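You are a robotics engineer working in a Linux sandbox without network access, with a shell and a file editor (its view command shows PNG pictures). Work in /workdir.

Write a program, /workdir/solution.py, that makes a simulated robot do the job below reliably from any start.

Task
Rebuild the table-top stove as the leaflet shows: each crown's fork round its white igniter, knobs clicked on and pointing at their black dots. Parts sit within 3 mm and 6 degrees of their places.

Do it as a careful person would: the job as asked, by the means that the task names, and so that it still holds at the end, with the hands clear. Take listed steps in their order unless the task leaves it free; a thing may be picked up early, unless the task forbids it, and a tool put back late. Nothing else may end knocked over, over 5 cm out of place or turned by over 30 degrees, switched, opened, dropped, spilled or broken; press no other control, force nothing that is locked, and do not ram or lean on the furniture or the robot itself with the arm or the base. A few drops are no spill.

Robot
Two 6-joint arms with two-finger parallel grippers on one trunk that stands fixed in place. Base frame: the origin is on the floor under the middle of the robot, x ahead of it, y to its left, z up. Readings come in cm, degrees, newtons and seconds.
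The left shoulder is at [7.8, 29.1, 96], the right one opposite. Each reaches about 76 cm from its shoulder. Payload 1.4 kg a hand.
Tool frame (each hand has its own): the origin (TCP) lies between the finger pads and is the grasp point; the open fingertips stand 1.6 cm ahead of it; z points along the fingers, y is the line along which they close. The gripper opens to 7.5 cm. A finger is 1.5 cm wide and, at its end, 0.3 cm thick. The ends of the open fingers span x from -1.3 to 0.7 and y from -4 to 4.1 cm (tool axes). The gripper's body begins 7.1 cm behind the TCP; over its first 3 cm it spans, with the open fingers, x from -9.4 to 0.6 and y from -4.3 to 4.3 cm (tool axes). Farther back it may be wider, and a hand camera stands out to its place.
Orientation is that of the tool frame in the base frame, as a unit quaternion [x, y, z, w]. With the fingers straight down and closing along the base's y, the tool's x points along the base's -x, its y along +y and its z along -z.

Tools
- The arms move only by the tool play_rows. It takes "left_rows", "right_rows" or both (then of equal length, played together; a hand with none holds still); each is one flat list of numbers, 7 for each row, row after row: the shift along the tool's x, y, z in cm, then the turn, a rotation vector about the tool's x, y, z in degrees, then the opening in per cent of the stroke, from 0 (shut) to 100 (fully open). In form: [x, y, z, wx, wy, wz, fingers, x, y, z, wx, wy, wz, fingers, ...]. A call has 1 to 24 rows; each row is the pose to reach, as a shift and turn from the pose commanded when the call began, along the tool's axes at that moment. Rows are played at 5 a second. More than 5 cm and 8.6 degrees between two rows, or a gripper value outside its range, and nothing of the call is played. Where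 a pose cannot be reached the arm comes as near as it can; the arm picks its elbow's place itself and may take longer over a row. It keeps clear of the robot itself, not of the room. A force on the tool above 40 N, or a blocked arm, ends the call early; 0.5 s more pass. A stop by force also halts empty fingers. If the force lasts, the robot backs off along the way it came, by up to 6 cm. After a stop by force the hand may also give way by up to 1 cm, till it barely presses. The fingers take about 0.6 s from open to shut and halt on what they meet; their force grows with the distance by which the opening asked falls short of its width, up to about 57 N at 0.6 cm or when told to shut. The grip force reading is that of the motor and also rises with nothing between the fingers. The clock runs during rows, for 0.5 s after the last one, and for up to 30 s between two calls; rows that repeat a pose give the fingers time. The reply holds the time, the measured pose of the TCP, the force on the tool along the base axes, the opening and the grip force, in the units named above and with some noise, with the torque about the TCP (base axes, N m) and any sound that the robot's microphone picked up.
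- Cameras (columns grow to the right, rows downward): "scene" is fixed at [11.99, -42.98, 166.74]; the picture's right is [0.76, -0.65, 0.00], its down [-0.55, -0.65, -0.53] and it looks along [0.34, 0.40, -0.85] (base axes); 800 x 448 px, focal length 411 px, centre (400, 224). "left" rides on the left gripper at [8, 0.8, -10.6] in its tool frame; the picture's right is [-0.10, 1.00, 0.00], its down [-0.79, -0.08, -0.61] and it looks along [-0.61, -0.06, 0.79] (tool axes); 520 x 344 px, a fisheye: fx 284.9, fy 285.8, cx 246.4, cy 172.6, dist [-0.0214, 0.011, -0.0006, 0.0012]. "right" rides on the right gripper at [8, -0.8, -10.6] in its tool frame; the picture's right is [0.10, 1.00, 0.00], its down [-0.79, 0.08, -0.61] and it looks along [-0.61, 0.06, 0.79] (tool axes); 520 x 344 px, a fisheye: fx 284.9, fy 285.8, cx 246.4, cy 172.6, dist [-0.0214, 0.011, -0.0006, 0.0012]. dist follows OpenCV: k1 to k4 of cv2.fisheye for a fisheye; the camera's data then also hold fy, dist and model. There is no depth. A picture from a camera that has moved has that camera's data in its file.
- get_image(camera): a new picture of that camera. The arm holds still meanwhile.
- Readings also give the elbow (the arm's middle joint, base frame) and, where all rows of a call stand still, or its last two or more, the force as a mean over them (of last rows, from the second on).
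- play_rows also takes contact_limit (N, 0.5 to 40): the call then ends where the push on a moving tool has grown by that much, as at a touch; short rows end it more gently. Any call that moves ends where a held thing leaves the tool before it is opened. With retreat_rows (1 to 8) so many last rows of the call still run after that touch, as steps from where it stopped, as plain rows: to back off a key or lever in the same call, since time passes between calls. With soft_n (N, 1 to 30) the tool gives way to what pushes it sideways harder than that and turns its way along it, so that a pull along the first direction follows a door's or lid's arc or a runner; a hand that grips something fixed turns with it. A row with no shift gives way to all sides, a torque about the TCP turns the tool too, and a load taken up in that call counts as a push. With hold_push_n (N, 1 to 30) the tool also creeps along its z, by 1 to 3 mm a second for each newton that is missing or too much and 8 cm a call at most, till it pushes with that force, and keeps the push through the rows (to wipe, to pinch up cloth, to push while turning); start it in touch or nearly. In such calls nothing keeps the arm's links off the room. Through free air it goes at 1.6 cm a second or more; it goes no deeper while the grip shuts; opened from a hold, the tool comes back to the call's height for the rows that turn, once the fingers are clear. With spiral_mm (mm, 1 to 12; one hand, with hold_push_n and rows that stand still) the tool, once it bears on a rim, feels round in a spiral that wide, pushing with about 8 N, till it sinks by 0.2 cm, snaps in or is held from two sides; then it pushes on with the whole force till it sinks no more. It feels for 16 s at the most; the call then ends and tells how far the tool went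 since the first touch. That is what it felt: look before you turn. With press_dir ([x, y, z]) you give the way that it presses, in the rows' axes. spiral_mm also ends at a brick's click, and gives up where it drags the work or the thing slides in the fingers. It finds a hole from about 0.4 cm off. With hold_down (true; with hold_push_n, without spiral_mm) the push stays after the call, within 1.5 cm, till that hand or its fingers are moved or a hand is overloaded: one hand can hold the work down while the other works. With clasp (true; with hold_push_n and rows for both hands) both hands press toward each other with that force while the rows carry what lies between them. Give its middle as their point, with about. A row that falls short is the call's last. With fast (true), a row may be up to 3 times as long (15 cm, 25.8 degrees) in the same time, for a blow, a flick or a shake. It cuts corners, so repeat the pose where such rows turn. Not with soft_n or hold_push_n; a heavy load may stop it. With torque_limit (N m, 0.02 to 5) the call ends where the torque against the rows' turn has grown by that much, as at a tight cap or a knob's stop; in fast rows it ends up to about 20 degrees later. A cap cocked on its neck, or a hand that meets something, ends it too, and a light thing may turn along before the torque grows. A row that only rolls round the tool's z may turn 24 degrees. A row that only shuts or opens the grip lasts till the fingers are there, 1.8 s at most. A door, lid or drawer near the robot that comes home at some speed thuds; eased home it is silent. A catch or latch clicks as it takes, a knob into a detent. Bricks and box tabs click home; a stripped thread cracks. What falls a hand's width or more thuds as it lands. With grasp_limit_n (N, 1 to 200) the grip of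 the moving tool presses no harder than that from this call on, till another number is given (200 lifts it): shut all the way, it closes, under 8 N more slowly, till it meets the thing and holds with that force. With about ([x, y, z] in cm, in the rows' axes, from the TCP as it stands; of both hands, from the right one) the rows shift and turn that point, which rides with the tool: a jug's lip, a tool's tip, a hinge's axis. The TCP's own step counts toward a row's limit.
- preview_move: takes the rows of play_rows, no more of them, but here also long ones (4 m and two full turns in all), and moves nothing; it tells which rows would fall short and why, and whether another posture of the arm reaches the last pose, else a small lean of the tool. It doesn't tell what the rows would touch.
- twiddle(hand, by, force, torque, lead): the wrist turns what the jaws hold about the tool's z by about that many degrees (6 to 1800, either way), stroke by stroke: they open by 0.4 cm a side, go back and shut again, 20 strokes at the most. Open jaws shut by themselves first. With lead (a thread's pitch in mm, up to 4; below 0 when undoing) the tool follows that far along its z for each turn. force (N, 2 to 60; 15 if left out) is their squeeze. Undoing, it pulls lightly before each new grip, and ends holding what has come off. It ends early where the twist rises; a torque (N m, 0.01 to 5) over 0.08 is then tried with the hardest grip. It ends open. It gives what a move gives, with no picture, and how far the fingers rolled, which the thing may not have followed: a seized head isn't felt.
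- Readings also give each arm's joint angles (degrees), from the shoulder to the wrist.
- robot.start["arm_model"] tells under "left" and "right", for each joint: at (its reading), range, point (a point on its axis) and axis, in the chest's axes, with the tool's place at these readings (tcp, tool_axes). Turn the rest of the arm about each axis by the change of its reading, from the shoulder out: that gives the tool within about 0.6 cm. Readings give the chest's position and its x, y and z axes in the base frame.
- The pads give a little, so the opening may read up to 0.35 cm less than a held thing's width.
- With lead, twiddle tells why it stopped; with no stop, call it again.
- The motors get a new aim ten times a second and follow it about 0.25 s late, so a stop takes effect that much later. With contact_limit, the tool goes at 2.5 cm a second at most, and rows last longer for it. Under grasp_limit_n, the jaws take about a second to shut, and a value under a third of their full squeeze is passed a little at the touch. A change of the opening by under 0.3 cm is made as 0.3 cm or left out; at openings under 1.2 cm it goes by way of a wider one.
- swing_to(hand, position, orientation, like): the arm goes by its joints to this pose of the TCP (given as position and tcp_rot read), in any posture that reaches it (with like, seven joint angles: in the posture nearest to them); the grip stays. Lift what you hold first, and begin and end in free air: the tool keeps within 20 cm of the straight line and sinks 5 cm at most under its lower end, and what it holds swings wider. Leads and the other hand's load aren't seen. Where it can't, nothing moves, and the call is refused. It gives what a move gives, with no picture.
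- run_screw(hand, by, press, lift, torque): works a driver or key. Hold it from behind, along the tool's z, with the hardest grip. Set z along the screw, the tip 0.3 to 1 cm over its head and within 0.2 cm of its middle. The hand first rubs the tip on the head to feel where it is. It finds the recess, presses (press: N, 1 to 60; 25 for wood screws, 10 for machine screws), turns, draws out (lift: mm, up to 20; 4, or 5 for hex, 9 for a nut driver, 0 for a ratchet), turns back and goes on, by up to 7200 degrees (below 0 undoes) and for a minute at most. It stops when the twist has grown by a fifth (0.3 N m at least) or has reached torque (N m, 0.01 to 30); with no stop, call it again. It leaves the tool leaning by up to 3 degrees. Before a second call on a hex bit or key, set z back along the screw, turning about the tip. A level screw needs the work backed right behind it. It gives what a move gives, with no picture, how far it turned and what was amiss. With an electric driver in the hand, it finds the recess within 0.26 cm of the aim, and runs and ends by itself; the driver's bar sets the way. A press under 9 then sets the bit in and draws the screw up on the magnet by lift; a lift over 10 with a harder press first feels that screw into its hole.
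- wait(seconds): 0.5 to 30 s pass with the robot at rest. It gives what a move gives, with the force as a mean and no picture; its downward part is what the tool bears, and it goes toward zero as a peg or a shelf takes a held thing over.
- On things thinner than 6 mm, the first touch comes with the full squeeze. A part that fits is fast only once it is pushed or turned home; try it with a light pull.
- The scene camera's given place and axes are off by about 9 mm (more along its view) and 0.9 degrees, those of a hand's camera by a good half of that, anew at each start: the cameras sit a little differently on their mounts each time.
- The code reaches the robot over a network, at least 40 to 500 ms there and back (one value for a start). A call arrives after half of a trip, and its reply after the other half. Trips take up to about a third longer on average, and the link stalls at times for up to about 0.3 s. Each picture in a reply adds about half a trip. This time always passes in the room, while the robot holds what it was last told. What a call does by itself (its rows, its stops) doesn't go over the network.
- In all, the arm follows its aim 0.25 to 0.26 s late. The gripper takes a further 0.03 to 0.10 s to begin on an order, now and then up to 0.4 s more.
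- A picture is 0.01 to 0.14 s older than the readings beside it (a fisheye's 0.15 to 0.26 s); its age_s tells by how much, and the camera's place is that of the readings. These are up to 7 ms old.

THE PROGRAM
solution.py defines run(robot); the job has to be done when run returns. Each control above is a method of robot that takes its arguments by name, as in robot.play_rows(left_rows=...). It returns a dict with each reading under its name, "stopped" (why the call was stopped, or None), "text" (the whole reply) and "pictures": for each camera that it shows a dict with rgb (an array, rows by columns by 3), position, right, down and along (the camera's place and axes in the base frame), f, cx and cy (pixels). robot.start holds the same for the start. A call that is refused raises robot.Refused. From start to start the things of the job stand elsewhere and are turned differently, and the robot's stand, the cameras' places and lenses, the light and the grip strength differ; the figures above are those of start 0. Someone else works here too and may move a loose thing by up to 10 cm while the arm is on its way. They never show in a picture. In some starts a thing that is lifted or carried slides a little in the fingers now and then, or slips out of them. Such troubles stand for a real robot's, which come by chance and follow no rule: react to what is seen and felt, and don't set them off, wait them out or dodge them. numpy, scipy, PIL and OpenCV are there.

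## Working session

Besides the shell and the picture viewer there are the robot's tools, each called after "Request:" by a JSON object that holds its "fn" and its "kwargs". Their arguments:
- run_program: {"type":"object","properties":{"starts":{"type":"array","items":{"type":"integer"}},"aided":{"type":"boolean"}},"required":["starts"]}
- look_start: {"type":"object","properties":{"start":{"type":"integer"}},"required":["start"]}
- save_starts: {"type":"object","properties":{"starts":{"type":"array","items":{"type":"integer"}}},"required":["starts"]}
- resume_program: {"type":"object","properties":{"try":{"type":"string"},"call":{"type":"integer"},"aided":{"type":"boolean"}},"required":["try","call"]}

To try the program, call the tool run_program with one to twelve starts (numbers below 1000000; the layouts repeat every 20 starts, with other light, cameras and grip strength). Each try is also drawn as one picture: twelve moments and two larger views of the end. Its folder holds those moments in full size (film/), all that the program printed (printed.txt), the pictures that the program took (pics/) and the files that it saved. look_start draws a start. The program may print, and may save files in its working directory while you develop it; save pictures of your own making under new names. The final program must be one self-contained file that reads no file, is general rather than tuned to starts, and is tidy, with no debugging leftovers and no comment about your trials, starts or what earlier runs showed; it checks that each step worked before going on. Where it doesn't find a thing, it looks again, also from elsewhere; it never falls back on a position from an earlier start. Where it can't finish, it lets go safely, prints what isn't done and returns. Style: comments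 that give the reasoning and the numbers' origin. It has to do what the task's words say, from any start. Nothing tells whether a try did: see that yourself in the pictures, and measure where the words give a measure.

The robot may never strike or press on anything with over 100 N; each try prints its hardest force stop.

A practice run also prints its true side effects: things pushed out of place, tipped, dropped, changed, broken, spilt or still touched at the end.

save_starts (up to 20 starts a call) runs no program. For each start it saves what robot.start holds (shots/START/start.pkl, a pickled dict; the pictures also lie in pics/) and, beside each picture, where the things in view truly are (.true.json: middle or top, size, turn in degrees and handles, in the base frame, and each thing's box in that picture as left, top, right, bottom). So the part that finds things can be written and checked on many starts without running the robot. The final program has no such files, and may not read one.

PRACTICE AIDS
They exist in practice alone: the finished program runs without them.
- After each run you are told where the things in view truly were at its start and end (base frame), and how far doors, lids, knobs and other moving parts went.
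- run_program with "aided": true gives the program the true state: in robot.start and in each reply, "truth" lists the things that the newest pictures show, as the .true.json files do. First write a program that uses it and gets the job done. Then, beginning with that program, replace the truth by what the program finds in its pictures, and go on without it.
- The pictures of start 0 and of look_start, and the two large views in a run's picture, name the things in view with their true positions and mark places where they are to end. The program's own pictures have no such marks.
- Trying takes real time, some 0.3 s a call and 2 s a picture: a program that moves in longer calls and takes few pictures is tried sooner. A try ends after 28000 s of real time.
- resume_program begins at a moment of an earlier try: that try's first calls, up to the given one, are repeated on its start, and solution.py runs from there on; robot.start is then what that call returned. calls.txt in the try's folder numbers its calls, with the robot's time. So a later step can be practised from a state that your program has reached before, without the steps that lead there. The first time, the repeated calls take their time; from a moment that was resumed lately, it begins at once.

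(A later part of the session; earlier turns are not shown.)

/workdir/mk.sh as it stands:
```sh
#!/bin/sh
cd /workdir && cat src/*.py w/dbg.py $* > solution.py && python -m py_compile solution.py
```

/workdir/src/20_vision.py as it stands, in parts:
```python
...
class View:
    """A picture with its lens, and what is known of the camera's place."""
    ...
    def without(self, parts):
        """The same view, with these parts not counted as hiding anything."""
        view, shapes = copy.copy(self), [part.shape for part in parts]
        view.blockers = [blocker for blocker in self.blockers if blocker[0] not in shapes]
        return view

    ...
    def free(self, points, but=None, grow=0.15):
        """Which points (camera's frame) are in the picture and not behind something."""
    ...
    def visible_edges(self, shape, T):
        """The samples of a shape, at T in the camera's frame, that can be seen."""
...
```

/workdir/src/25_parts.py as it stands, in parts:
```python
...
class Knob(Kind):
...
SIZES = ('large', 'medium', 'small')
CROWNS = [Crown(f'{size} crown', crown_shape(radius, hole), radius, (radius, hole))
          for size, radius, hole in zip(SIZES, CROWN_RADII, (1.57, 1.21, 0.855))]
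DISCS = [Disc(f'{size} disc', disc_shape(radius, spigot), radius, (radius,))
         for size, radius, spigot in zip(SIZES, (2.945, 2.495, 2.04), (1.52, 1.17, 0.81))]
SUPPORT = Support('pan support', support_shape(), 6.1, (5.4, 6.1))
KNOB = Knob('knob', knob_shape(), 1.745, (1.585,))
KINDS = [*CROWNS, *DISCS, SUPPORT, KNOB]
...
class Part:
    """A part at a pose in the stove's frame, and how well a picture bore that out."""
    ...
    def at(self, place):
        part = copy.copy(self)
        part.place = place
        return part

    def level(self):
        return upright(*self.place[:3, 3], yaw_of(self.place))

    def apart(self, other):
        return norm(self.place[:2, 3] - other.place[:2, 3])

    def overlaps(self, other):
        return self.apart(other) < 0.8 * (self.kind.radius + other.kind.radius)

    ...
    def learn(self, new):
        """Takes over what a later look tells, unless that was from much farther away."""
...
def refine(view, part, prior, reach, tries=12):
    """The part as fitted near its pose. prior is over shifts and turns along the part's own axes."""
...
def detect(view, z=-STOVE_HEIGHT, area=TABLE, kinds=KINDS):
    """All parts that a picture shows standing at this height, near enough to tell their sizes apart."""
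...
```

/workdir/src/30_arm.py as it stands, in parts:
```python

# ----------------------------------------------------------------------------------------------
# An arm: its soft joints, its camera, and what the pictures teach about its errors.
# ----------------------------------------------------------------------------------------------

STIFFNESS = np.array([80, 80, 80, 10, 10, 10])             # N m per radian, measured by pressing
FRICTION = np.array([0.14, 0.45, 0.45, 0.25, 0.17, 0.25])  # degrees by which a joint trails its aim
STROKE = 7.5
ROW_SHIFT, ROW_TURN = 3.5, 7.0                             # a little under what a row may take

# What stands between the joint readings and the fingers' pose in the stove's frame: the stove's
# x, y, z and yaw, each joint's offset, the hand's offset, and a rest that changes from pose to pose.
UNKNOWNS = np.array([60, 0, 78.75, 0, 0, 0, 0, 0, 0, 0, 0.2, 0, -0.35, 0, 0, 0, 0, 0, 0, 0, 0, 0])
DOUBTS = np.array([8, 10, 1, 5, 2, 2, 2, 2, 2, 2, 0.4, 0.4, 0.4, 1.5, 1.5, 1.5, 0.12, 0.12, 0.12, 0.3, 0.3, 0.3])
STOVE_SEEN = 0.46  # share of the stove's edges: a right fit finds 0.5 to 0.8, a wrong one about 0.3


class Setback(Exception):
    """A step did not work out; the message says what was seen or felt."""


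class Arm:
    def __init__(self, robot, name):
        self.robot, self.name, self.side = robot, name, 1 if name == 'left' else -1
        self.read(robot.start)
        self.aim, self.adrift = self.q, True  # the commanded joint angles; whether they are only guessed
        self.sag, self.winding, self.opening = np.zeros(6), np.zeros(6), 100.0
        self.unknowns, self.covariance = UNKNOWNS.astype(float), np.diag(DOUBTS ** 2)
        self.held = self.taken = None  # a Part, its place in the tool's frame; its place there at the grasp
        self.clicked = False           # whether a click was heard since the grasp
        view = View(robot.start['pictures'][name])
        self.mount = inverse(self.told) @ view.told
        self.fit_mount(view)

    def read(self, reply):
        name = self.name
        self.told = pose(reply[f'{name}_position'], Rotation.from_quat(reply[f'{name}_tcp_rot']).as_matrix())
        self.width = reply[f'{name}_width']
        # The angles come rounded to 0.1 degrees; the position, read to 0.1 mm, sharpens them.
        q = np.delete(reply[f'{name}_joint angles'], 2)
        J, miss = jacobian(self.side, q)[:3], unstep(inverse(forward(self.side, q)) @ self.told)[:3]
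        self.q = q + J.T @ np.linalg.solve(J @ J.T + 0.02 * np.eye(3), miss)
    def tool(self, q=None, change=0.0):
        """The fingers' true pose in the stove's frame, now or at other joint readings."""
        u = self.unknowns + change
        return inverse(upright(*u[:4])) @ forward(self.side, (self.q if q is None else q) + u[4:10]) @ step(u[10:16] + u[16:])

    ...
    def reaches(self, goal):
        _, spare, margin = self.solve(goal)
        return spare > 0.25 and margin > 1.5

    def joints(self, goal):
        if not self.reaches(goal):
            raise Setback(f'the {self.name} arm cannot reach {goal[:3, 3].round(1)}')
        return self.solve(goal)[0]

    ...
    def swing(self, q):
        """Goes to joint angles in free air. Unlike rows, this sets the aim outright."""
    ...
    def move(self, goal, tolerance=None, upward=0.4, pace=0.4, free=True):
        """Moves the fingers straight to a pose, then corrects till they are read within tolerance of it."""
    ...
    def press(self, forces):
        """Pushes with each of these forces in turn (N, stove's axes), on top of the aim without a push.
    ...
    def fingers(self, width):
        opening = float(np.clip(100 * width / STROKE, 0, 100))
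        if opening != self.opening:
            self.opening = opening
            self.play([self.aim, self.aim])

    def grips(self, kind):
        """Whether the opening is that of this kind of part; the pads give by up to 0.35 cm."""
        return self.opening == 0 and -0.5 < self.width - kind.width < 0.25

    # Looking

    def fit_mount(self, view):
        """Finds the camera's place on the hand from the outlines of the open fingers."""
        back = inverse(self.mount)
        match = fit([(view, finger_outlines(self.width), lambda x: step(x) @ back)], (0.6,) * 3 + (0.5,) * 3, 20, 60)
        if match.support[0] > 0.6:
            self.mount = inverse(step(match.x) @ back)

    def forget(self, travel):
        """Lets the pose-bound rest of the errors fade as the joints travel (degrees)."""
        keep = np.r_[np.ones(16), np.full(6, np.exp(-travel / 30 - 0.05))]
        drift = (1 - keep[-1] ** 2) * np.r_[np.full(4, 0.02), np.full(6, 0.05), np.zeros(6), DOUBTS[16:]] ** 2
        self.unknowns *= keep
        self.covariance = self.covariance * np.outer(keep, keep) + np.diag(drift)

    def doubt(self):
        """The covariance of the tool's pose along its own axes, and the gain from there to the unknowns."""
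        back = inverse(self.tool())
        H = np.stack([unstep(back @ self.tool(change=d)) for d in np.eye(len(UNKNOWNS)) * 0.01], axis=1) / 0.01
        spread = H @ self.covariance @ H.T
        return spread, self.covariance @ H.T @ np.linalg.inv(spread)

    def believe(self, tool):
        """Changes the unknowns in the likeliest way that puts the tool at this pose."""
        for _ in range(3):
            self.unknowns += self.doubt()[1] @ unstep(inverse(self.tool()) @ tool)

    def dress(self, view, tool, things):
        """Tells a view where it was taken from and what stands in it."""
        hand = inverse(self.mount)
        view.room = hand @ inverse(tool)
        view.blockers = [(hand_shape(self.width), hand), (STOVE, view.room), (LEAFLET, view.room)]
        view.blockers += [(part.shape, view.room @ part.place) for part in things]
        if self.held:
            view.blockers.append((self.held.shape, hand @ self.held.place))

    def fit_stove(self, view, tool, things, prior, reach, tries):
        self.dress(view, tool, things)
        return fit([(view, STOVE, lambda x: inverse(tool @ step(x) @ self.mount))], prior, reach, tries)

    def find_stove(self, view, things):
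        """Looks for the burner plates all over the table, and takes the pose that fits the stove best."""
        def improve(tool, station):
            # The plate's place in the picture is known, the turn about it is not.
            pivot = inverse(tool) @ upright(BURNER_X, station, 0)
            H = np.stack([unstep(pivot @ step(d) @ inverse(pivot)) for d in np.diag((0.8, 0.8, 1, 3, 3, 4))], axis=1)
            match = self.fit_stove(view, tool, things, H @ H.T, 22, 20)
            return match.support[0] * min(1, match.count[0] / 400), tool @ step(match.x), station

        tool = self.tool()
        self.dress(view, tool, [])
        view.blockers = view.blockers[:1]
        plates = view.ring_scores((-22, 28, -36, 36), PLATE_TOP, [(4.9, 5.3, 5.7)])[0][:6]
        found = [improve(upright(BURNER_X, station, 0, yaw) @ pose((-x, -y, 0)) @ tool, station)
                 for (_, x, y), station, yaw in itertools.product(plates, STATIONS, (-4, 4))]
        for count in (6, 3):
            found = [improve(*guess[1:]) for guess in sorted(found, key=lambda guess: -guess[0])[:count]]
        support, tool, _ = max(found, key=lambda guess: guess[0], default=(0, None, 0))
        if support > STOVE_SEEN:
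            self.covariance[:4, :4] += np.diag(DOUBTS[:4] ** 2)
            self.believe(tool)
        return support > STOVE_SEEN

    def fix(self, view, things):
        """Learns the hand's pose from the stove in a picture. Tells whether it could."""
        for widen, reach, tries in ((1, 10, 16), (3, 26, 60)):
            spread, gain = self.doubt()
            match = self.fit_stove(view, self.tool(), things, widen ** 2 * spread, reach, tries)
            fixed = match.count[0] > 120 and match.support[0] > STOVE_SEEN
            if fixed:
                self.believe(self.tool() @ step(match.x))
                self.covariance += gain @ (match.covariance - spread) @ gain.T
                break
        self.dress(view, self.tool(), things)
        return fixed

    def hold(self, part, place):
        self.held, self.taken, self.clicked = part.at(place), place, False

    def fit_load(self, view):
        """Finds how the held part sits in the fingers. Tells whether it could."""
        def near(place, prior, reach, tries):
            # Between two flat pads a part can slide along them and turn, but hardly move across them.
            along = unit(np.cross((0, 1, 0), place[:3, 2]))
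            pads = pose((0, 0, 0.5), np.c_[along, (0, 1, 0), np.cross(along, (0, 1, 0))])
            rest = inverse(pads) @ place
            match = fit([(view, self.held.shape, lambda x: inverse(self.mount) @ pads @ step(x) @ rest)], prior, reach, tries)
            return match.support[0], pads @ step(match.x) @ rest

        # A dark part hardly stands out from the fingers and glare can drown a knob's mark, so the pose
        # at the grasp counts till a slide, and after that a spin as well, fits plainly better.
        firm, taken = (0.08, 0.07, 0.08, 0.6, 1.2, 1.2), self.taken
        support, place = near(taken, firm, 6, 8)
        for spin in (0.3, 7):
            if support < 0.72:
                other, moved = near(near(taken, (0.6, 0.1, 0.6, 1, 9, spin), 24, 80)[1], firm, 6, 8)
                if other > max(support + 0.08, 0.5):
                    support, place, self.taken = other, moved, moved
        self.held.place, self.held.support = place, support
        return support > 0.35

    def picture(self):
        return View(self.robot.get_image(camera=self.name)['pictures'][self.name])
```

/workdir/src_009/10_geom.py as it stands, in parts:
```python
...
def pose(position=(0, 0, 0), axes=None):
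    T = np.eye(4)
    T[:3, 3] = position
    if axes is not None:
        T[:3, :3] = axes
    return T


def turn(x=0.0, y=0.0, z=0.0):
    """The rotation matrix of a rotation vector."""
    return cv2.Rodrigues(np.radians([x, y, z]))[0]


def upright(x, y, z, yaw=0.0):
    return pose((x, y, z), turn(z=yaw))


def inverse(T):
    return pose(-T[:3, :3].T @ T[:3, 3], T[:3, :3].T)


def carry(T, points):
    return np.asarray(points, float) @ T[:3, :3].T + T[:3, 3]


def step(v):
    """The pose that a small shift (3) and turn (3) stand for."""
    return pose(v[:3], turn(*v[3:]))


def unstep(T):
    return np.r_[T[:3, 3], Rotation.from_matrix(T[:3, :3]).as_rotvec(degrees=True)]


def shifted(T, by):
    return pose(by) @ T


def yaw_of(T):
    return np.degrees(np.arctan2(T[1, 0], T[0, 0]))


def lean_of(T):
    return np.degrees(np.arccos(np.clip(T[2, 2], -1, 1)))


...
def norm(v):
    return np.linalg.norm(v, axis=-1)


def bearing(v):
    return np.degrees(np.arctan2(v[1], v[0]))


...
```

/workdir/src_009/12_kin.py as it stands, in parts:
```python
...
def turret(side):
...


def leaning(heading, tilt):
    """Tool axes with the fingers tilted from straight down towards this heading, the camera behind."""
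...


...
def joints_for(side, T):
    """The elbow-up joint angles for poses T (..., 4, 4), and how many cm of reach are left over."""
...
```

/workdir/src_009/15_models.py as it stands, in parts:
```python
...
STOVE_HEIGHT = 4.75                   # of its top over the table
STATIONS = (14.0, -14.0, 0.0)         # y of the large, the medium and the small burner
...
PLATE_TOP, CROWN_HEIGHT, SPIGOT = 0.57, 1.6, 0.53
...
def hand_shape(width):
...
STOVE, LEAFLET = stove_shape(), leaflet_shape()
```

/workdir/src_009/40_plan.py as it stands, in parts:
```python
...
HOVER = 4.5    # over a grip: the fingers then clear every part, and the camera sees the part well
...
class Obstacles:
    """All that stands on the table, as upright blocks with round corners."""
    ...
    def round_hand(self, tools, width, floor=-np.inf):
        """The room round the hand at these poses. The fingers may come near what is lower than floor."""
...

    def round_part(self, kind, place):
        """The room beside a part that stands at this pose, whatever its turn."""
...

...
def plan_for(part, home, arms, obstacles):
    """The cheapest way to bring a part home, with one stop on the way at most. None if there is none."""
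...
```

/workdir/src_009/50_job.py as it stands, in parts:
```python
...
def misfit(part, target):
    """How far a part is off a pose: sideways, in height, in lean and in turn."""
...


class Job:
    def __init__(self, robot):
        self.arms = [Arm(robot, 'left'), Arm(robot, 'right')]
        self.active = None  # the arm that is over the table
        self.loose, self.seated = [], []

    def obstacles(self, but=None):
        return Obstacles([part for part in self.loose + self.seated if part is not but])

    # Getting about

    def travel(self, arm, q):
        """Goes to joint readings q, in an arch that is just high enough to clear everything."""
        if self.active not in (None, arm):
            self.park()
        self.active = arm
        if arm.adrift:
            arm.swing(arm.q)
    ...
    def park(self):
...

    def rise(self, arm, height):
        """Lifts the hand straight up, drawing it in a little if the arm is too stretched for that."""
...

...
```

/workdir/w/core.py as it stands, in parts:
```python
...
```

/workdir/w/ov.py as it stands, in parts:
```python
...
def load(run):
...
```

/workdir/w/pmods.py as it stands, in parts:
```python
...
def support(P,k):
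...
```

```bash
cd /workdir && python - <<'EOF'
def sub(f, a, b):
    s=open(f).read(); assert s.count(a)==1, (f,a,s.count(a)); open(f,'w').write(s.replace(a,b))
f='src/30_arm.py'
sub(f,'''        """Learns the hand's pose from the stove in a picture. Tells whether it could."""
''','''        """Learns the hand's pose from the stove in a picture, if enough of it shows."""
''')
sub(f,'''            fixed = match.count[0] > 120 and match.support[0] > STOVE_SEEN
            if fixed:
''','''            if match.count[0] > 110 and match.support[0] > STOVE_SEEN:
''')
sub(f,'''                break
        self.dress(view, self.tool(), things)
        return fixed
''','''                break
        if match.count[0] > 300 and match.support[0] < 0.8 * STOVE_SEEN:
            self.oriented = False
            raise Setback('the stove is not where it was')
        self.dress(view, self.tool(), things)
''')
sub(f,'''        if support > STOVE_SEEN:
            self.covariance[:4, :4] += np.diag(DOUBTS[:4] ** 2)
            self.believe(tool)
        return support > STOVE_SEEN
''','''        self.oriented = support > STOVE_SEEN
        if self.oriented:
            self.covariance[:4, :4] += np.diag(DOUBTS[:4] ** 2)
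            self.believe(tool)
''')
sub(f,'''        self.clicked = False           # whether a click was heard since the grasp
''','''        self.clicked = False           # whether a click was heard since the grasp
        self.oriented = False          # whether it knows where the stove stands
''')
s=open('src/50_job.py').read()
a=s.index('    # Getting about'); b=s.index('    # Looking')
about=s[a:b]
open('src/50_job.py','w').write('''

# ----------------------------------------------------------------------------------------------
# The job.
# ----------------------------------------------------------------------------------------------

# The leaflet's order: crowns, discs, pan supports, knobs.
STEPS = [*zip(CROWNS, STATIONS), *zip(DISCS, STATIONS), *itertools.product((SUPPORT, KNOB), STATIONS)]

# Poses of the left hand in the base frame (x, y, z, heading, tilt); the right hand's are their mirror images.
OVERVIEWS = [(38, 10, 104, -12, 15), (42, 14, 100, -30, 25), (40, 22, 102, -20, 20), (36, 4, 102, -30, 10)]
REST = (28, 42, 100, 0, 0)  # beside the table, out of the other arm's way

# Spots to look at (x, y in the stove's frame, left half): the table round the stove, then the stove's top.
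SIGHTS, STOVE_SIGHTS = [(-18, 7), (-16, 30), (4, 33)], [(-4, 4), (0, 15), (15, 33)]
STOVE_TOP = (-12, 12, -23, 23)

# Shifts (along and across the hand's heading) for further tries at a seat. A low camera tells
# distances less well than directions, so these go mainly along the heading.
PECKS = [(0, 0), (0.12, 0), (-0.12, 0), (0, 0.1), (0, -0.1), (0.24, 0), (-0.24, 0)]
ALLOWED = (0.27, 0.27, 5, 4.5)  # sideways, height, lean, turn: the task's 3 mm and 6 degrees, less the camera's doubt


def mirrored(side, x, y, z, heading, tilt):
    return pose((x, side * y, z), leaning(side * heading, tilt))


def raised(T, height):
    return shifted(T, (0, 0, height))


class Job:
    def __init__(self, robot):
        self.arms = [Arm(robot, 'left'), Arm(robot, 'right')]
        self.active = None           # the arm that is over the table
        self.loose, self.seated = [], {}
        self.origin = None           # where the part in the hand was taken from
        self.last_seen = {}          # for each kind, where one of them went missing

    def parts(self, but=None):
        return [part for part in (*self.loose, *self.seated.values()) if part is not but]

    def obstacles(self, but=None):
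        return Obstacles(self.parts(but))

'''+about+'''    # Looking

    def look(self, arm):
        view = arm.picture()
        arm.fix(view, self.parts())
        return view

    def lose(self, part):
        self.loose = [other for other in self.loose if other is not part]
        self.last_seen[part.kind] = part.place[:2, 3]

    def scan(self, view, fallen=None):
        """Brings the list of loose parts up to date. A fallen kind is looked for on the stove too."""
        bare = view.without(self.loose)
        found = detect(bare)
        for z in (0, PLATE_TOP) if fallen else ():
            found += [new for new in detect(bare, z, STOVE_TOP, [fallen]) if not any(map(new.overlaps, found))]
        for old in self.loose:
            rivals = [new for new in found if new.overlaps(old)]
            if rivals and type(rivals[0].kind) is type(old.kind) and rivals[0].apart(old) < 1.5:
                old.learn(rivals[0])
                found.remove(rivals[0])
                continue
            # Glare can hide a part from the search, so its outline is tried once more where it lay.
            there = refine(view, old, (0.4, 0.4, 0.2, 0.5, 0.5, 3), 8)
            if rivals or (there.shown > 0.85 and there.distance < 34 and there.support < 0.45):
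                self.lose(old)
        self.loose += found

    def survey(self, x, y, aside=0, fallen=None):
        """Looks down on a spot as steeply as an arm can, with the heading turned aside by so much."""
        arm = self.active if self.active and abs(y) < 4 else self.arms[int(y < 0)]
        heading = bearing((x, y) - carry(inverse(upright(*arm.unknowns[:4])), turret(arm.side))[:2]) + arm.side * aside
        for tilt in range(5, 55, 5):
            # What lies 17 cm ahead of the fingers shows in the middle of the picture's free half.
            goal = pose((x, y, -STOVE_HEIGHT), leaning(heading, tilt)) @ pose((0, 0, -17))
            if arm.reaches(goal) and self.obstacles().round_hand(goal, STROKE) > 2.5:
                arm.opening = 100.0
                self.travel(arm, arm.joints(goal))
                self.scan(self.look(arm), fallen)
                return

    def explore(self):
        """Finds the stove with each arm's camera, from one high place after another, and the parts round it."""
        self.loose = []
        for arm in self.arms[::-1]:
            self.park()
            for place in OVERVIEWS:
                arm.swing(joints_for(arm.side, mirrored(arm.side, *place))[0])
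                self.active, view = arm, arm.picture()
                arm.find_stove(view, self.parts())
                if arm.oriented:
                    break
            else:
                raise Setback(f'the {arm.name} camera does not find the stove')
            arm.fix(view, self.parts())
            self.scan(view)
            for x, y in SIGHTS:
                self.survey(x, arm.side * y)

    def search(self, kind, aside):
        """Looks round till all parts of this kind are known, beginning where one was last seen."""
        x, y = self.last_seen.get(kind, (-18, 0))
        spots = [(a, side * b) for a, b in SIGHTS + STOVE_SIGHTS for side in (1, -1)]
        for spot in [(x, y), *sorted(spots, key=lambda spot: (spot[1] * y < 0, np.hypot(spot[0] - x, spot[1] - y)))]:
            if sum(part.kind is kind for part in self.parts()) < sum(step[0] is kind for step in STEPS):
                self.survey(*spot, aside, kind if kind in self.last_seen else None)

    def close_up(self, view, part):
        """Measures a part in a near picture; its size there also tells the table's height."""
        near = refine(view, part.at(part.level()), (0.25, 0.25, 0.25, 0.7, 0.7, 3), 10)
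        if near.support < 0.45:
            self.lose(part)
            raise Setback(f'the {part.kind.name} is not where it was')
        part.place = near.level()

    def inspect(self, arm):
        """Looks at the held part and at the stove in one picture. Gives the part in the stove's frame."""
        kind = arm.held.kind
        if not arm.grips(kind):
            raise Setback(f'the {kind.name} is no longer in the grip')
        if not arm.fit_load(self.look(arm)):
            raise Setback(f'the {kind.name} cannot be made out in the grip')
        return arm.held.at(arm.tool() @ arm.held.place)

    def sitting(self, view, part):
        """How a part that was let go at this pose has come to sit."""
        firm = (0.15, 0.15, 0.15, 2, 2, 3)
        near = refine(view, part, firm, 8)
        if near.support < 0.65:
            far = refine(view, refine(view, part, (0.7, 0.7, 0.6, 7, 7, 9), 22, 60), firm, 6)
            if far.support > near.support + 0.12:
                return far
        return near

    # Handling

    def take(self, plan):
        arm, part, kind, planned = plan.arm, plan.part, plan.part.kind, plan.part.level()
        arm.opening = min(100.0, 100 * (kind.width + 2 * kind.approach) / STROKE)
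        self.travel(arm, arm.joints(raised(planned @ plan.taking, HOVER)))
        view, part.distance = self.look(arm), np.inf
        self.scan(view)
        if part not in self.loose or part.kind is not kind or abs(part.misfit(planned)[3]) > 12:
            raise Setback(f'the {kind.name} does not lie as it was seen before')
        self.close_up(view, part)
        arm.move(raised(part.place @ plan.taking, 0.3), 0.35)
        for tries_left in (3, 2, 1, 0):
            self.close_up(self.look(arm), part)
            miss = (part.place @ plan.taking - arm.tool())[:3, 3]
            if norm(miss) < (0.22 if tries_left else 0.35):
                break
            if not tries_left:
                raise Setback(f'the fingers do not get to the {kind.name}')
            arm.move(part.place @ plan.taking, 0.15, upward=1.0)
        place = inverse(arm.tool()) @ part.place @ plan.taking @ inverse(plan.holding)
        arm.fingers(0)
        if not arm.grips(kind):
            raise Setback(f'the fingers closed to {arm.width} cm, which is not the {kind.name}')
        self.loose.remove(part)
        arm.hold(part, place)
        self.origin = arm.tool() @ place
        self.rise(arm, HOVER)

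    def let_go(self, arm):
        """Hands the part's weight over, so that the arm doesn't spring up, then opens and rises."""
        kind = arm.held.kind
        arm.press([(0, 0, -kind.weight)])
        arm.held = None
        arm.fingers(kind.width + 1.4 * kind.approach)
        self.rise(arm, HOVER)

    def lower(self, arm, spot):
        """Lowers the part from a little over a spot till it stands there, and leaves it."""
        arm.move(raised(spot, 0.6) @ inverse(arm.held.place), 0.4)
        arm.move(raised(spot, -0.4) @ inverse(arm.held.place), pace=0.15, free=False)
        arm.press([(0, 0, -2 - arm.held.kind.weight)] * 2)
        part = arm.held.at(upright(*(arm.tool() @ arm.held.place)[:2, 3], spot[2, 3], yaw_of(spot)))
        self.loose.append(part)
        self.let_go(arm)

    def set_down(self, arm, spot):
        kind = arm.held.kind
        self.travel(arm, arm.joints(raised(spot, HOVER) @ inverse(arm.held.place)))
        view = self.look(arm)
        arm.fit_load(view)
        self.scan(view)
        if self.obstacles().round_part(kind, spot) < 0:
            raise Setback(f'something now lies where the {kind.name} was to be set down')
        self.lower(arm, spot)

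    def line_up(self, arm, target):
        """Holds the part at a pose over its seat, to within about half the play that the seat leaves."""
        for _ in range(3):
            arm.move(target @ inverse(arm.held.place), 0.08, pace=0.25)
            if (np.abs(self.inspect(arm).misfit(target)) < (0.12, 0.35, 1.5, 1.5)).all():
                return

    def push_in(self, arm, target):
        """Lowers the part into its seat and rubs it in lightly. Gives how high it stays."""
        arm.move(raised(target, -0.1) @ inverse(arm.held.place), pace=0.1, free=False)
        rub = [1.5 * level(a) + (0, 0, -5) for a in range(0, 360, 45)]
        arm.press([(0, 0, -2), (0, 0, -4), *rub, (0, 0, -5), (0, 0, -3), (0, 0, -1)])
        return self.inspect(arm).misfit(target)[1]

    def click(self, arm, home):
        """Presses a knob harder step by step till it clicks. Tells whether it is fast."""
        force = 1
        for more in (9, 13, 17, 21, 26, 32):  # a push fit takes up to 25 N
            if not arm.clicked:
                arm.press([(0, 0, -f) for f in (*np.linspace(force, more, 4)[1:], more)])
                force = more
        arm.press([(0, 0, -f) for f in np.linspace(force, 1, 8)[1:]])
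        if not arm.clicked:
            arm.press([(0, 0, f) for f in (1, 2, 3, 4, 4)])  # it takes 5 N or more to pull one off
        return arm.clicked or self.inspect(arm).misfit(home)[1] < 0.25

    def seat(self, arm, kind, station):
        home = kind.home(station)
        self.travel(arm, arm.joints(raised(home, HOVER - 0.5) @ inverse(arm.held.place)))
        self.inspect(arm)
        heading = turn(z=bearing(-arm.tool()[:3, 0]))
        for peck in PECKS:
            target = shifted(home, heading[:, :2] @ peck)
            for entry in kind.entries:
                self.line_up(arm, raised(target, entry + 0.35))
            above = self.push_in(arm, target)
            if above < kind.entries[0] - 0.3 and self.click(arm, home) if kind is KNOB else above < 0.22:
                break
            self.rise(arm, 1.0)
        else:
            raise Setback(f'the {kind.name} does not go into its seat')
        part = arm.held.at(home)
        self.let_go(arm)
        part = self.sitting(self.look(arm), part)
        if part.support < 0.35:
            self.lose(part)
            raise Setback(f'the {kind.name} is not seen in its seat')
        if (np.abs(part.misfit(home)) > ALLOWED).any():
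            self.loose.append(part)
            raise Setback(f'the {kind.name} sits askew')
        self.seated[kind, station] = part

    def clear_hand(self):
        """After a setback: puts back what the hand still holds, and gets it clear."""
        arm = self.active
        if arm and arm.held and arm.grips(arm.held.kind):
            self.rise(arm, 2)
            self.travel(arm, arm.joints(raised(self.origin, HOVER) @ inverse(arm.held.place)))
            self.lower(arm, self.origin)
        elif arm:
            if arm.held:
                self.lose(arm.held.at(arm.tool() @ arm.held.place))
            arm.held = None
            arm.fingers(max(arm.width + 1.0, 2.0))
            self.rise(arm, 2)

    def bring(self, kind, station):
        """Brings a part of this kind home, by way of other places and over setbacks."""
        upset, asides = False, [0, 35, -35]
        for _ in range(12):
            try:
                if upset:
                    self.clear_hand()
                upset = False
                if not all(arm.oriented for arm in self.arms):
                    self.explore()
                self.search(kind, asides[0])
                plans = [plan_for(part, kind.home(station), self.arms, self.obstacles(part))
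                         for part in self.loose if part.kind is kind]
                plan = min(filter(None, plans), key=lambda plan: plan.cost, default=None)
                if not plan:
                    asides.pop(0)
                    if not asides:
                        return
                    continue
                self.take(plan)
                if plan.final:
                    self.seat(plan.arm, kind, station)
                    return
                self.set_down(plan.arm, plan.target)
            except Setback as setback:
                print(f'Setback: {setback}.')
                upset = True
        self.clear_hand()

    def rebuild(self):
        for index, (kind, station) in enumerate(STEPS):
            # A burner is built from the bottom up, so nothing goes over a part that is missing.
            if kind is KNOB or all(step in self.seated for step in STEPS[:index] if step[1] == station):
                self.bring(kind, station)
        self.park()


def run(robot):
    job = Job(robot)
    try:
        job.rebuild()
    except Setback as setback:
        print(f'Giving up: {setback}.')
    for kind, station in STEPS:
        if (kind, station) not in job.seated:
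            print(f'Not done: the {kind.name} of the {SIZES[STATIONS.index(station)]} burner.')
''')
EOF
cat > w/dbg.py <<'EOF'


# ---- development logging (not part of the final program) ----
import pickle, time, traceback, functools, builtins
SPENT = {}; LOG = []; CALLS = []; CTX = []; NPIC = [0]; NCALL = [0]; LAST = {}; LINES = []; BRIEF = []
np.set_printoptions(precision=2, suppress=True, linewidth=200)
def P(*a): LINES.append('  ' * len(CTX) + ' '.join(str(x) for x in a))
def print(*a): P(*a); BRIEF.append('c%d ' % NCALL[0] + ' '.join(str(x) for x in a))
def _wrap(cls, name, before=None, after=None, nest=False):
    f = getattr(cls, name, None)
    if f is None: return
    def g(*a, **k):
        if before: before(*a, **k)
        if nest: CTX.append(name)
        try: r = f(*a, **k)
        finally:
            if nest: CTX.pop()
        if after: after(r, *a, **k)
        return r
    setattr(cls, name, g)
class Spy:
    def __init__(s, robot): s._r = robot; s.start = robot.start; s.Refused = robot.Refused
    def __getattr__(s, n):
        f = getattr(s._r, n)
        def g(**k):
            t0 = time.time(); r = f(**k); NCALL[0] += 1; SPENT[n] = SPENT.get(n, 0) + time.time() - t0
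            if n == 'get_image': NPIC[0] += 1
            if 'time' in r: LAST['r'] = r
            if 'truth' in r: LAST['truth'] = r['truth']
            for line in r.get('text', '').split('\n'):
                if 'heard' in line.lower(): (P if 'snap' in line else print)('SOUND', line[:160])
            if r.get('stopped'): print('STOP', r['stopped'])
            return r
        return g
_wrap(Arm, 'fit_stove', after=lambda r, *a: LAST.update(m=r))
_wrap(Arm, 'play', after=lambda r, arm, path: CALLS.append(dict(call=NCALL[0], hand=arm.name, ctx=list(CTX), q=arm.q, aim=arm.aim, tool=arm.tool(), width=arm.width, force=LAST['r'][arm.name + '_ft_force'], rows=len(path))))
def _fix(r, arm, view, things):
    m = LAST['m']; r = m.count[0] > 110 and m.support[0] > STOVE_SEEN
    LOG.append(dict(n=NPIC[0], call=NCALL[0], hand=arm.name, ctx=list(CTX), room=view.room, mount=arm.mount, width=arm.width, tool=arm.tool(), q=arm.q, aim=arm.aim,
        things=[(KINDS.index(p.kind), p.place) for p in things], held=arm.held and (KINDS.index(arm.held.kind), arm.held.place), truth=LAST.get('truth'), fixed=r, sup=m.support[0], cnt=m.count[0], u=arm.unknowns.copy()))
    LAST['fix'] = '#%d c%d fix%s %.2f/%d d%.2f' % (NPIC[0], NCALL[0], '' if r else ' NO', m.support[0], m.count[0], norm(m.x[:3]))
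    if not arm.held: P(LAST['fix'])
_wrap(Arm, 'fix', after=_fix)
def _load(r, arm, view, *a):
    T = arm.tool() @ arm.held.place; LOG[-1]['held'] = (KINDS.index(arm.held.kind), arm.held.place); LOG[-1]['taken'] = LAST['taken']
    P(LAST['fix'], 'load%s %.2f' % ('' if r else ' NO', arm.held.support), 'SLID' if arm.taken is not LAST['taken'] else '', unstep(inverse(arm.held.place) @ LAST['taken']).round(1), 'at', T[:3, 3], 'lean %.1f yaw %.1f w %.2f' % (lean_of(T), yaw_of(T), arm.width))
_wrap(Arm, 'fit_load', before=lambda arm, v: LAST.update(taken=arm.taken), after=_load)
def _scan(r, job, view, *a):
    LOG[-1]['found'] = [(KINDS.index(p.kind), p.place) for p in job.loose]; P('loose', len(job.loose), ' '.join('%s(%.0f,%.0f%s)' % (''.join(w[0] for w in p.kind.name.split()), *p.place[:2, 3], '^' if p.place[2, 3] > -2 else '') for p in job.loose))
_wrap(Job, 'scan', after=_scan)
_wrap(Job, 'close_up', after=lambda r, job, view, part: (LOG[-1].update(found=[(KINDS.index(part.kind), part.place)]), P('close', part.place[:3, 3], '%.1f' % yaw_of(part.place), 'miss', (part.place @ LAST['plan'].taking - job.active.tool())[:3, 3])))
def _sit(r, job, view, part):
    LOG[-1].update(found=[(KINDS.index(r.kind), r.place)], home=part.place); P('SITS', r.kind.name, '%.2f' % r.support, np.round(r.misfit(part.place), 2))
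_wrap(Job, 'sitting', after=_sit)
_wrap(Job, 'take', nest=True, before=lambda job, p: (LAST.update(plan=p), P('TAKE', p.part.kind.name, p.arm.name, p.part.place[:3, 3], 'tilt %d head %d cost %.1f' % (180 - lean_of(p.holding), bearing(-(p.part.place @ p.taking)[:3, 0]), p.cost), 'final' if p.final else p.target[:2, 3], 'c%d' % NCALL[0])))
for n in ('seat', 'set_down', 'clear_hand', 'survey', 'explore', 'click', 'push_in', 'lower', 'let_go'): _wrap(Job, n, nest=True, before=(lambda n: lambda *a, **k: P(n, 'c%d' % NCALL[0], np.round(a[1:4], 0) if n == 'survey' else ''))(n))
_wrap(Arm, 'press', after=lambda r, arm, f: P('press %.0f' % -f[-1][2], (arm.tool() @ arm.held.place)[:3, 3] if arm.held else '', LAST['r'].get(arm.name + '_mean force', LAST['r'][arm.name + '_ft_force'])))
_run = run
def run(robot):
    t0 = time.time()
    try: _run(Spy(robot))
    except Exception: print(traceback.format_exc())
    finally:
        pickle.dump(dict(log=LOG, calls=CALLS, truth=robot.start.get('truth')), open('log.pkl', 'wb'))
        open('log.txt', 'w').write('\n'.join(LINES) + '\n')
        builtins.print('\n'.join(BRIEF)); builtins.print('calls', NCALL[0], 'pics', NPIC[0], 'robot time', LAST['r']['time'], 'real %.0f' % (time.time() - t0))
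EOF
./mk.sh && echo ok
```

```text
ok
```

```bash
cd /workdir/w && cat > t21.py <<'EOF'
from ov import *
for r in ('009_start0','009_start11','009_start2','009_start7'):
    run,L,pics=load(r); log=L['log']; out=[]
    for a,e in zip(log,log[1:]):
        if a['held'] and not e['held'] and 'seat' in e['ctx']:
            k=KINDS[a['held'][0]]; y=(a['tool']@a['held'][1])[1,3]; st=min(STATIONS,key=lambda s:abs(s-y))
            home=k.home(st); yaw=yaw_of(a['tool']@a['held'][1])
            v=View(picture(pics[e['n']-1])); v.room=e['room']; hand=inverse(e['mount'])
            v.blockers=[(hand_shape(e['width']),hand),(STOVE,v.room),(LEAFLET,v.room)]+[(copy.copy(KINDS[j].shape),v.room@p) for j,p in e['things']]
            p=Job.sitting(None,v,Part(k,home))
            out.append('%s %.2f %s'%(k.name[:9],p.support,np.round(p.misfit(home),1)))
    print(r); print('\n'.join('  '+' | '.join(out[i:i+3]) for i in range(0,len(out),3)))
EOF
python t21.py; cat > t22.py <<'EOF'
from ov import *
run,L,pics=load('009_start0'); E={h:[e for e in L['log'] if e['hand']==h][0] for h in ('left','right')}
for sx,sy in ((55,-12),(60,0),(66,9)):
    G=np.array([(x,y,-3.5) for x in range(-24,24,2) for y in range(-42,43,2)],float); cnt=np.zeros(len(G),int); tl=[]
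    for h,side in (('left',1),('right',-1)):
        arm=Arm.__new__(Arm); arm.side=side; arm.unknowns=UNKNOWNS.astype(float); arm.unknowns[:2]=sx,sy; arm.mount=E[h]['mount']; arm.width=7.5; arm.held=None
        v=View(picture(pics[E[h]['n']-1]))
        for x,y in SIGHTS:
            y*=side; heading=bearing((x,y)-carry(inverse(upright(*arm.unknowns[:4])),turret(side))[:2])
            for tilt in range(5,55,5):
                goal=pose((x,y,-STOVE_HEIGHT),leaning(heading,tilt))@pose((0,0,-17))
                if arm.reaches(goal) and Obstacles([]).round_hand(goal,STROKE)>2.5:
                    arm.dress(v,goal,[]); tl.append((tilt,len(v.visible_edges(STOVE,v.room)[0])))
                    ok=np.ones(len(G),bool)
                    for d in ((2,0,0),(-2,0,0),(0,2,0),(0,-2,0)): ok&=v.free(carry(v.room,G+d))
                    cnt+=ok&(norm(carry(v.room,G))<42); break
            else: tl.append(None)
    print(sx,sy,tl); C=cnt.reshape(24,-1)
    for row in C[::-2]: print(''.join(str(c) if c else '.' for c in row[::-1]))
EOF
python t22.py
```

```text
009_start0
  large cro 0.73 [0.  0.  0.3 0.5] | medium cr 0.79 [ 0.   0.   0.4 -0. ] | small cro 0.81 [0.1 0.  0.5 0.3]
  large dis 0.69 [ 0.1 -0.1  0.   0. ] | medium di 0.75 [ 0.1 -0.   0.4  0. ] | pan suppo 0.64 [ 0.1 -0.   0.4  0.1]
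  pan suppo 0.66 [ 0.1 -0.   0.2  0.1] | pan suppo 0.61 [ 0.2 -0.   0.4 -0.1] | knob 0.78 [ 0.1  0.1  1.2 -0.5]
  knob 0.79 [0.  0.1 0.3 0.7] | knob 0.71 [0.1 0.1 2.6 1.6]
009_start11
  large cro 0.79 [0.  0.  0.2 0.5] | medium cr 0.88 [0.1 0.  0.6 0.3] | small cro 0.80 [0.  0.  0.5 0. ]
  large dis 0.74 [0.2 0.1 0.6 0. ] | medium di 0.68 [ 0.1 -0.1  0.4  0. ] | small dis 0.79 [ 0.  -0.1  0.7  0. ]
  pan suppo 0.70 [ 0.  -0.   0.3  0.3] | pan suppo 0.65 [ 0.1 -0.   0.5 -0.7] | pan suppo 0.69 [ 0.1  0.   0.3 -0.1]
  knob 0.83 [ 0.1  0.   0.5 -0.1] | knob 0.82 [0.1 0.  0.7 0.6] | knob 0.79 [ 0.1  0.1  0.6 -0.4]
009_start2
  large cro 0.75 [0.  0.  0.7 0.5] | medium cr 0.80 [0.  0.  0.4 0. ] | small cro 0.86 [ 0.1 -0.   0.6  0.3]
  large dis 0.71 [ 0.  -0.1  0.5  0. ] | medium di 0.82 [ 0.  -0.   0.2  0. ] | small dis 0.80 [ 0.1 -0.   0.4  0. ]
  pan suppo 0.68 [ 0.  -0.   0.4  0.1] | pan suppo 0.73 [ 0.1 -0.   0.1  0. ] | pan suppo 0.68 [ 0.  -0.   0.3  0.1]
  knob 0.84 [ 0.1  0.   1.4 -0.3] | knob 0.80 [0.1 0.1 0.5 0.4] | knob 0.79 [0.  0.1 1.8 0.2]
009_start7
  large cro 0.86 [0.  0.  0.2 0.1] | medium cr 0.86 [0.  0.  0.3 0. ] | small cro 0.79 [ 0.   0.   0.4 -0.8]
  large dis 0.79 [ 0.1 -0.   0.1  0. ] | small dis 0.77 [0.1 0.  1.  0. ] | pan suppo 0.74 [ 0.  -0.   0.2 -0.1]
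  pan suppo 0.68 [ 0.  -0.   0.3 -0.1] | pan suppo 0.72 [0.  0.  0.2 0.2] | knob 0.80 [ 0.1  0.   1.1 -0.3]
  knob 0.81 [0.  0.1 1.5 0.3] | knob 0.77 [0.  0.  1.9 0. ]
55 -12 [(5, 691), (5, 394), (15, 508), (5, 349), (5, 586), (15, 323)]
...1111111..........................1111111
...1111111..........................1111111
...1111111.........................1111111.
1111111111.......................11111111.1
1111111332.......................1112222111
2111112332.......................1222222222
11....3332........................122211121
111...1111........................1222111..
1111111111.......................1222211...
1111111111111332222213333322222222222211111
...1111111122223333332221111111111111111111
.......1111222222333322211.............1111
60 0 [(5, 665), (5, 580), (20, 357), (5, 490), (5, 663), (20, 479)]
.11111111.........................11111111.
..1111111.........................1111111..
..11111111........................1111111..
1111111111.......................1111111111
1112222222.......................2222222111
1112223332.......................2332221111
....222232.......................122211....
....222221.......................122211....
11.1112221.......................1221111.11
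1111111111122222222333332222222211111111111
1111111111111122222333332223322111111111111
...........122222333233333222221...........
66 9 [(5, 509), (5, 470), (30, 274), (15, 771), (5, 434), (30, 630)]
...........................................
11111111.........................1111111...
1111111111.......................11111111.1
1111111111.......................1111111111
1122222221.......................2222111111
1222222231.......................2332211111
1122232231.......................23322....1
...222222........................12211...11
..12222221.......................2211111111
1112222222222222223322332233333211111111111
11111111111222222222223333333222111111111..
11...........111122222333322222221.........
```

```bash
cd /workdir && sed -i 's/^SIGHTS, STOVE_SIGHTS = .*/SIGHTS, MORE_SIGHTS = [(-19, 6), (-21, 31), (-8, 35), (8, 33)], [(-5, 4), (0, 15), (19, 33)]/; s/SIGHTS + STOVE_SIGHTS/SIGHTS + MORE_SIGHTS/; s/the table round the stove, then the stove.s top\./the table round the stove; its top and the far corners./' src/50_job.py && cd w && python t22.py | head -39
cat > /workdir/w/x_knob.py <<'EOF'

STEPS[:] = [s for s in STEPS if s[0] is KNOB]
_click = Job.click; NK = [0]
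def _kt(): return [(t['name'][:14], t['yaw'], np.round(t['centre'], 2).tolist()) for t in LAST['truth'] if 'knob' in t['name'] and t['centre'][2] > 78 or 'table-top' in t['name']]
def click(self, arm, home):
    r = _click(self, arm, home); NK[0] += 1
    self.inspect(arm); print('clicked', r, arm.clicked, _kt())
    if NK[0] == 2:
        for a in (5, 10, 20):
            arm.move(home @ upright(0, 0, 0, a) @ inverse(arm.held.place), pace=0.2, free=False)
            p = self.inspect(arm); print('twist', a, np.round(p.misfit(home), 1), LAST['r'][arm.name + '_ft_torque'], _kt())
        arm.move(home @ inverse(arm.held.place), pace=0.2, free=False)
        p = self.inspect(arm); print('back', np.round(p.misfit(home), 1), _kt())
    return r
Job.click = click
_home = Knob.home
Knob.home = lambda self, station: _home(self, station) @ upright(0, 0, 0, {14.0: 5, -14.0: 0, 0.0: 12}[station])
EOF
cd /workdir && ./mk.sh w/x_knob.py
```

```text
55 -12 [(5, 638), (5, 228), (5, 634), (20, 347), (5, 386), (5, 557), (5, 445), (20, 224)]
...1111111..........................1111111
1.11111111........................11111111.
11122222111.....................11111112222
1112222222.......................1111122222
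1122222231.......................2111122222
..11112441.......................11..221122
2111112321.......................1222222222
2211112222.......................1223222222
2211122222........................123222222
1111112222211222222123333333222222222111111
111111111123223443222333322222211111111111.
..111111112222322333222211.....111111111111
60 0 [(5, 698), (5, 493), (5, 455), (25, 231), (5, 533), (5, 561), (5, 594), (25, 349)]
.11111111.........................1111111..
.111111111........................1111111..
22222222111.....................11122222222
2222222111.......................1112222222
2222222111.......................1112222221
.112222331.......................121222111.
1112233332.......................2232222111
1112333332.......................2332222111
1112223331.......................1332222111
1.11111111.233333233222443333321.111111...1
1111111111111122222232332222211111111111111
1111111111122222233333333322222211111111111
66 9 [(5, 569), (5, 446), (15, 418), (35, 205), (15, 723), (5, 246), (10, 774), (35, 462)]
1111111111.......................1111111...
1111111111.......................1111111111
1111111111......................11111111111
2222221111.......................1222222211
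2222221111.......................1222222211
2222333222.......................12333211..
2222223321.......................132221111.
1222333321.......................2332211111
1123333321.......................3322211112
111222222222222223333222333223321221111.111
1111111111222222222322234444432111111111111
1111111111112222333222333322222221111111111
```

Request:
{"fn": "run_program", "kwargs": {"starts": [3], "aided": true}}

```text
start 3: the program ran to its end; ended at 582 s after 312 calls; force stops 0; side effects: none; picture: runs/010_start3/film.png
truly, at the start (base frame, cm): table-top stove middle [60.4, -1.8, 77.4], turned -89.0 degrees; large burner crown middle [42.4, 9.5, 74.8], turned -60.0 degrees; large burner disc middle [51.9, -31.4, 74.6], turned -87.0 degrees; pan support middle [70.6, 28.4, 76.1], turned -1.0 degrees; small burner crown middle [40.0, -7.4, 74.8], turned -81.0 degrees; small burner disc middle [52.7, -41.1, 74.6], turned 74.0 degrees; pan support middle [66.7, -33.6, 76.1], turned 125.0 degrees; medium burner crown middle [41.2, 0.4, 74.8], turned 93.0 degrees; medium burner disc middle [40.3, -36.7, 74.6], turned -139.0 degrees; pan support middle [54.3, 31.9, 76.1], turned -89.0 degrees; red stove knob middle [40.5, 23.7, 75.2], turned -21.0 degrees; red stove knob middle [40.4, -15.7, 75.2], turned -118.0 degrees; red stove knob middle [44.6, -29.1, 75.2], turned -179.0 degrees
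truly, at the end (base frame, cm): table-top stove middle [60.4, -1.8, 77.4], turned -89.0 degrees; large burner crown middle [42.4, 9.5, 74.8], turned -60.0 degrees; large burner disc middle [51.9, -31.4, 74.6], turned -87.0 degrees; pan support middle [70.6, 28.4, 76.1], turned -1.0 degrees; small burner crown middle [40.0, -7.4, 74.8], turned -81.0 degrees; small burner disc middle [52.7, -41.1, 74.6], turned 74.0 degrees; pan support middle [66.7, -33.6, 76.1], turned 125.0 degrees; medium burner crown middle [41.2, 0.4, 74.8], turned 93.0 degrees; medium burner disc middle [40.3, -36.7, 74.6], turned -139.0 degrees; pan support middle [54.3, 31.9, 76.1], turned -89.0 degrees; red stove knob middle [45.8, 33.1, 75.2], turned -24.0 degrees; red stove knob middle [40.4, -15.7, 75.2], turned -118.0 degrees; red stove knob middle [53.0, -16.0, 80.2], turned -91.0 degrees
c23 Setback: the knob is not where it was.
c29 Setback: the knob is not where it was.
c35 Setback: the knob is not where it was.
c41 Setback: the knob is not where it was.
c47 Setback: the knob is not where it was.
c53 Setback: the knob is not where it was.
c59 Setback: the knob is not where it was.
c65 Setback: the knob is not where it was.
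c71 Setback: the knob is not where it was.
c77 Setback: the knob is not where it was.
c83 Setback: the knob is not where it was.
c89 Setback: the knob is not where it was.
c128 clicked True True [('table-top stov', -89.0, [60.4, -1.8, 77.4]), ('red stove knob', -91.0, [53.0, -16.0, 80.2])]
c134 Setback: the knob is not where it was.
c140 Setback: the knob is not where it was.
c145 Setback: the knob is not where it was.
c161 Setback: the knob cannot be made out in the grip.
c179 Setback: the knob cannot be made out in the grip.
c195 Setback: the knob cannot be made out in the grip.
c212 Setback: the knob cannot be made out in the grip.
c230 Setback: the knob cannot be made out in the grip.
c246 Setback: the knob cannot be made out in the grip.
c262 Setback: the knob cannot be made out in the grip.
c281 Setback: the knob cannot be made out in the grip.
c303 Setback: the knob cannot be made out in the grip.
c312 Not done: the knob of the large burner.
c312 Not done: the knob of the small burner.
calls 312 pics 82 robot time 582.1 real 816
```

```bash
cd /workdir && sed -n '18,50p' runs/010_start3/log.txt | cut -c1-200; echo ...; grep -n -A28 "c14[0-9]$" runs/010_start3/log.txt | sed -n '1,60p' | cut -c1-200
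```

```text
  survey c13 [-19   6]
    #7 c15 fix 0.60/630 d0.25
    loose 12 mc(-20,3) ld(-9,-29) lc(-17,12) k(-20,26) k(-20,-13) sc(-20,-5) ps(6,-32) sd(-8,-39) k(-16,-27) md(-21,-35) ps(-6,34) ps(11,30)
  survey c15 [-21  31]
    #8 c17 fix 0.63/553 d0.59
    loose 12 mc(-20,3) ld(-9,-29) lc(-17,12) k(-20,26) k(-20,-13) sc(-20,-5) ps(6,-32) sd(-8,-39) k(-16,-27) md(-21,-35) ps(-6,34) ps(11,30)
  survey c17 [-8 35]
    #9 c19 fix 0.74/520 d0.28
    loose 12 mc(-20,3) ld(-9,-29) lc(-17,12) k(-20,26) k(-20,-13) sc(-20,-5) ps(6,-32) sd(-8,-39) k(-16,-27) md(-21,-35) ps(-6,34) ps(11,30)
  survey c19 [ 8 33]
    #10 c21 fix 0.69/235 d0.39
    loose 12 mc(-20,3) ld(-9,-29) lc(-17,12) k(-20,26) k(-20,-13) sc(-20,-5) ps(6,-32) sd(-8,-39) k(-16,-27) md(-21,-35) ps(-6,34) ps(11,30)
TAKE knob left [-19.54  25.88  -4.76] tilt 14 head 18 cost 1.1 final c21
  #11 c23 fix 0.71/312 d0.34
  loose 12 mc(-20,3) ld(-9,-29) lc(-17,12) k(-20,26) k(-20,-13) sc(-20,-5) ps(6,-32) sd(-8,-39) k(-16,-27) md(-21,-35) ps(-6,34) ps(11,30)
Setback: the knob is not where it was.
clear_hand c23 
survey c25 [-20.  26.   0.]
  #12 c27 fix 0.59/489 d0.06
  loose 12 mc(-20,2) ld(-9,-29) lc(-17,12) k(-20,-13) sc(-20,-5) ps(6,-32) sd(-8,-39) k(-16,-27) md(-21,-35) ps(-6,34) ps(11,30) k(-19,26)
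TAKE knob left [-19.49  25.94  -4.73] tilt 14 head 20 cost 1.1 final c27
  #13 c29 fix 0.72/262 d0.10
  loose 12 mc(-20,2) ld(-9,-29) lc(-17,12) k(-20,-13) sc(-20,-5) ps(6,-32) sd(-8,-39) k(-16,-27) md(-21,-35) ps(-6,34) ps(11,30) k(-20,26)
Setback: the knob is not where it was.
clear_hand c29 
survey c31 [-20.  26.   0.]
  #14 c33 fix 0.61/496 d0.05
  loose 12 mc(-20,2) ld(-9,-29) lc(-17,12) k(-20,-13) sc(-20,-5) ps(6,-32) sd(-8,-39) k(-16,-27) md(-21,-35) ps(-6,34) ps(11,30) k(-20,26)
TAKE knob left [-19.5   25.94  -4.73] tilt 14 head 18 cost 1.1 final c33
  #15 c35 fix 0.70/302 d0.07
  loose 12 mc(-20,2) ld(-9,-29) lc(-17,12) k(-20,-13) sc(-20,-5) ps(6,-32) sd(-8,-39) k(-16,-27) md(-21,-35) ps(-6,34) ps(11,30) k(-20,26)
Setback: the knob is not where it was.
clear_hand c35 
...
168:TAKE knob left [-19.48  25.97  -4.74] tilt 30 head -11 cost 3.3 final c142
169-  #48 c145 fix 0.49/560 d0.31
170-  loose 11 mc(-20,2) ld(-9,-29) lc(-17,12) sc(-20,-5) ps(6,-32) sd(-8,-39) md(-21,-34) ps(-5,34) ps(11,30) k(-19,26) k(-8,-14^)
171-Setback: the knob is not where it was.
172-clear_hand c145 
173-survey c147 [-19.  26.   0.]
174-  #49 c149 fix 0.57/444 d0.04
175-  loose 11 mc(-20,2) ld(-9,-29) lc(-17,12) sc(-20,-5) ps(6,-32) sd(-8,-39) md(-21,-34) ps(-6,34) ps(11,30) k(-8,-14^) k(-19,26)
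176:TAKE knob left [-19.5   25.95  -4.74] tilt 30 head -11 cost 3.3 final c149
177-  #50 c151 fix 0.50/568 d0.22
178-  loose 11 mc(-20,2) ld(-9,-29) lc(-17,12) sc(-20,-5) ps(6,-32) sd(-8,-39) md(-21,-34) ps(-5,34) ps(11,30) k(-8,-14^) k(-19,26)
179-  close [-19.55  26.04  -4.52] 61.8 miss [ 0.15  0.18 -4.49]
180-  #51 c153 fix 0.47/270 d0.27
181-  close [-19.42  26.36  -4.44] 61.8 miss [ 0.33  0.11 -0.18]
182-  #52 c157 fix 0.47/302 d0.12
183-  close [-19.34  26.59  -4.4 ] 61.5 miss [-0.05  0.17  0.01]
184-seat c159 
185-  #53 c161 fix 0.63/525 d0.45 load NO 0.18  [-0.1 -0.   0.   0.3  0.2  0.1] at [-7.7   0.27  3.76] lean 1.3 yaw 12.6 w 3.31
186-Setback: the knob cannot be made out in the grip.
187-clear_hand c161 
188-  lower c163 
189-    press 2 [-19.04  26.82  -4.77] [-0.7, -0.2, 4.9]
190-    let_go c166 
191-      press 0 [-18.95  26.88  -4.71] [1.2, -1.0, -0.7]
192-TAKE knob left [-19.04  26.82  -4.45] tilt 30 head -13 cost 3.3 final c169
193-  #54 c171 fix 0.48/565 d0.26
194-  loose 11 mc(-20,2) ld(-9,-29) lc(-17,12) sc(-20,-5) ps(6,-32) sd(-8,-39) md(-21,-34) ps(-5,34) ps(11,30) k(-8,-14^) k(-19,27)
195-  close [-18.64  27.5   -4.58] 59.2 miss [ 0.17  0.92 -4.99]
196-  #55 c173 fix 0.47/247 d0.29
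197-  close [-18.82  27.84  -4.39] 58.1 miss [ 0.27  0.15 -0.02]
198-  #56 c175 fix 0.47/248 d0.08
199-  close [-18.8   28.06  -4.36] 57.9 miss [-0.01  0.21  0.04]
200-seat c177 
201-  #57 c179 fix 0.61/527 d0.23 load NO 0.20  [-0.  -0.   0.   0.3  0.1 -0.1] at [-7.5   0.14  3.84] lean 1.1 yaw 12.6 w 3.31
202-Setback: the knob cannot be made out in the grip.
203-clear_hand c179 
204-  lower c181 
```

```bash
cd /workdir/w && python ov.py 010_start3 11 51 53 2
```

```text
(no output)
```

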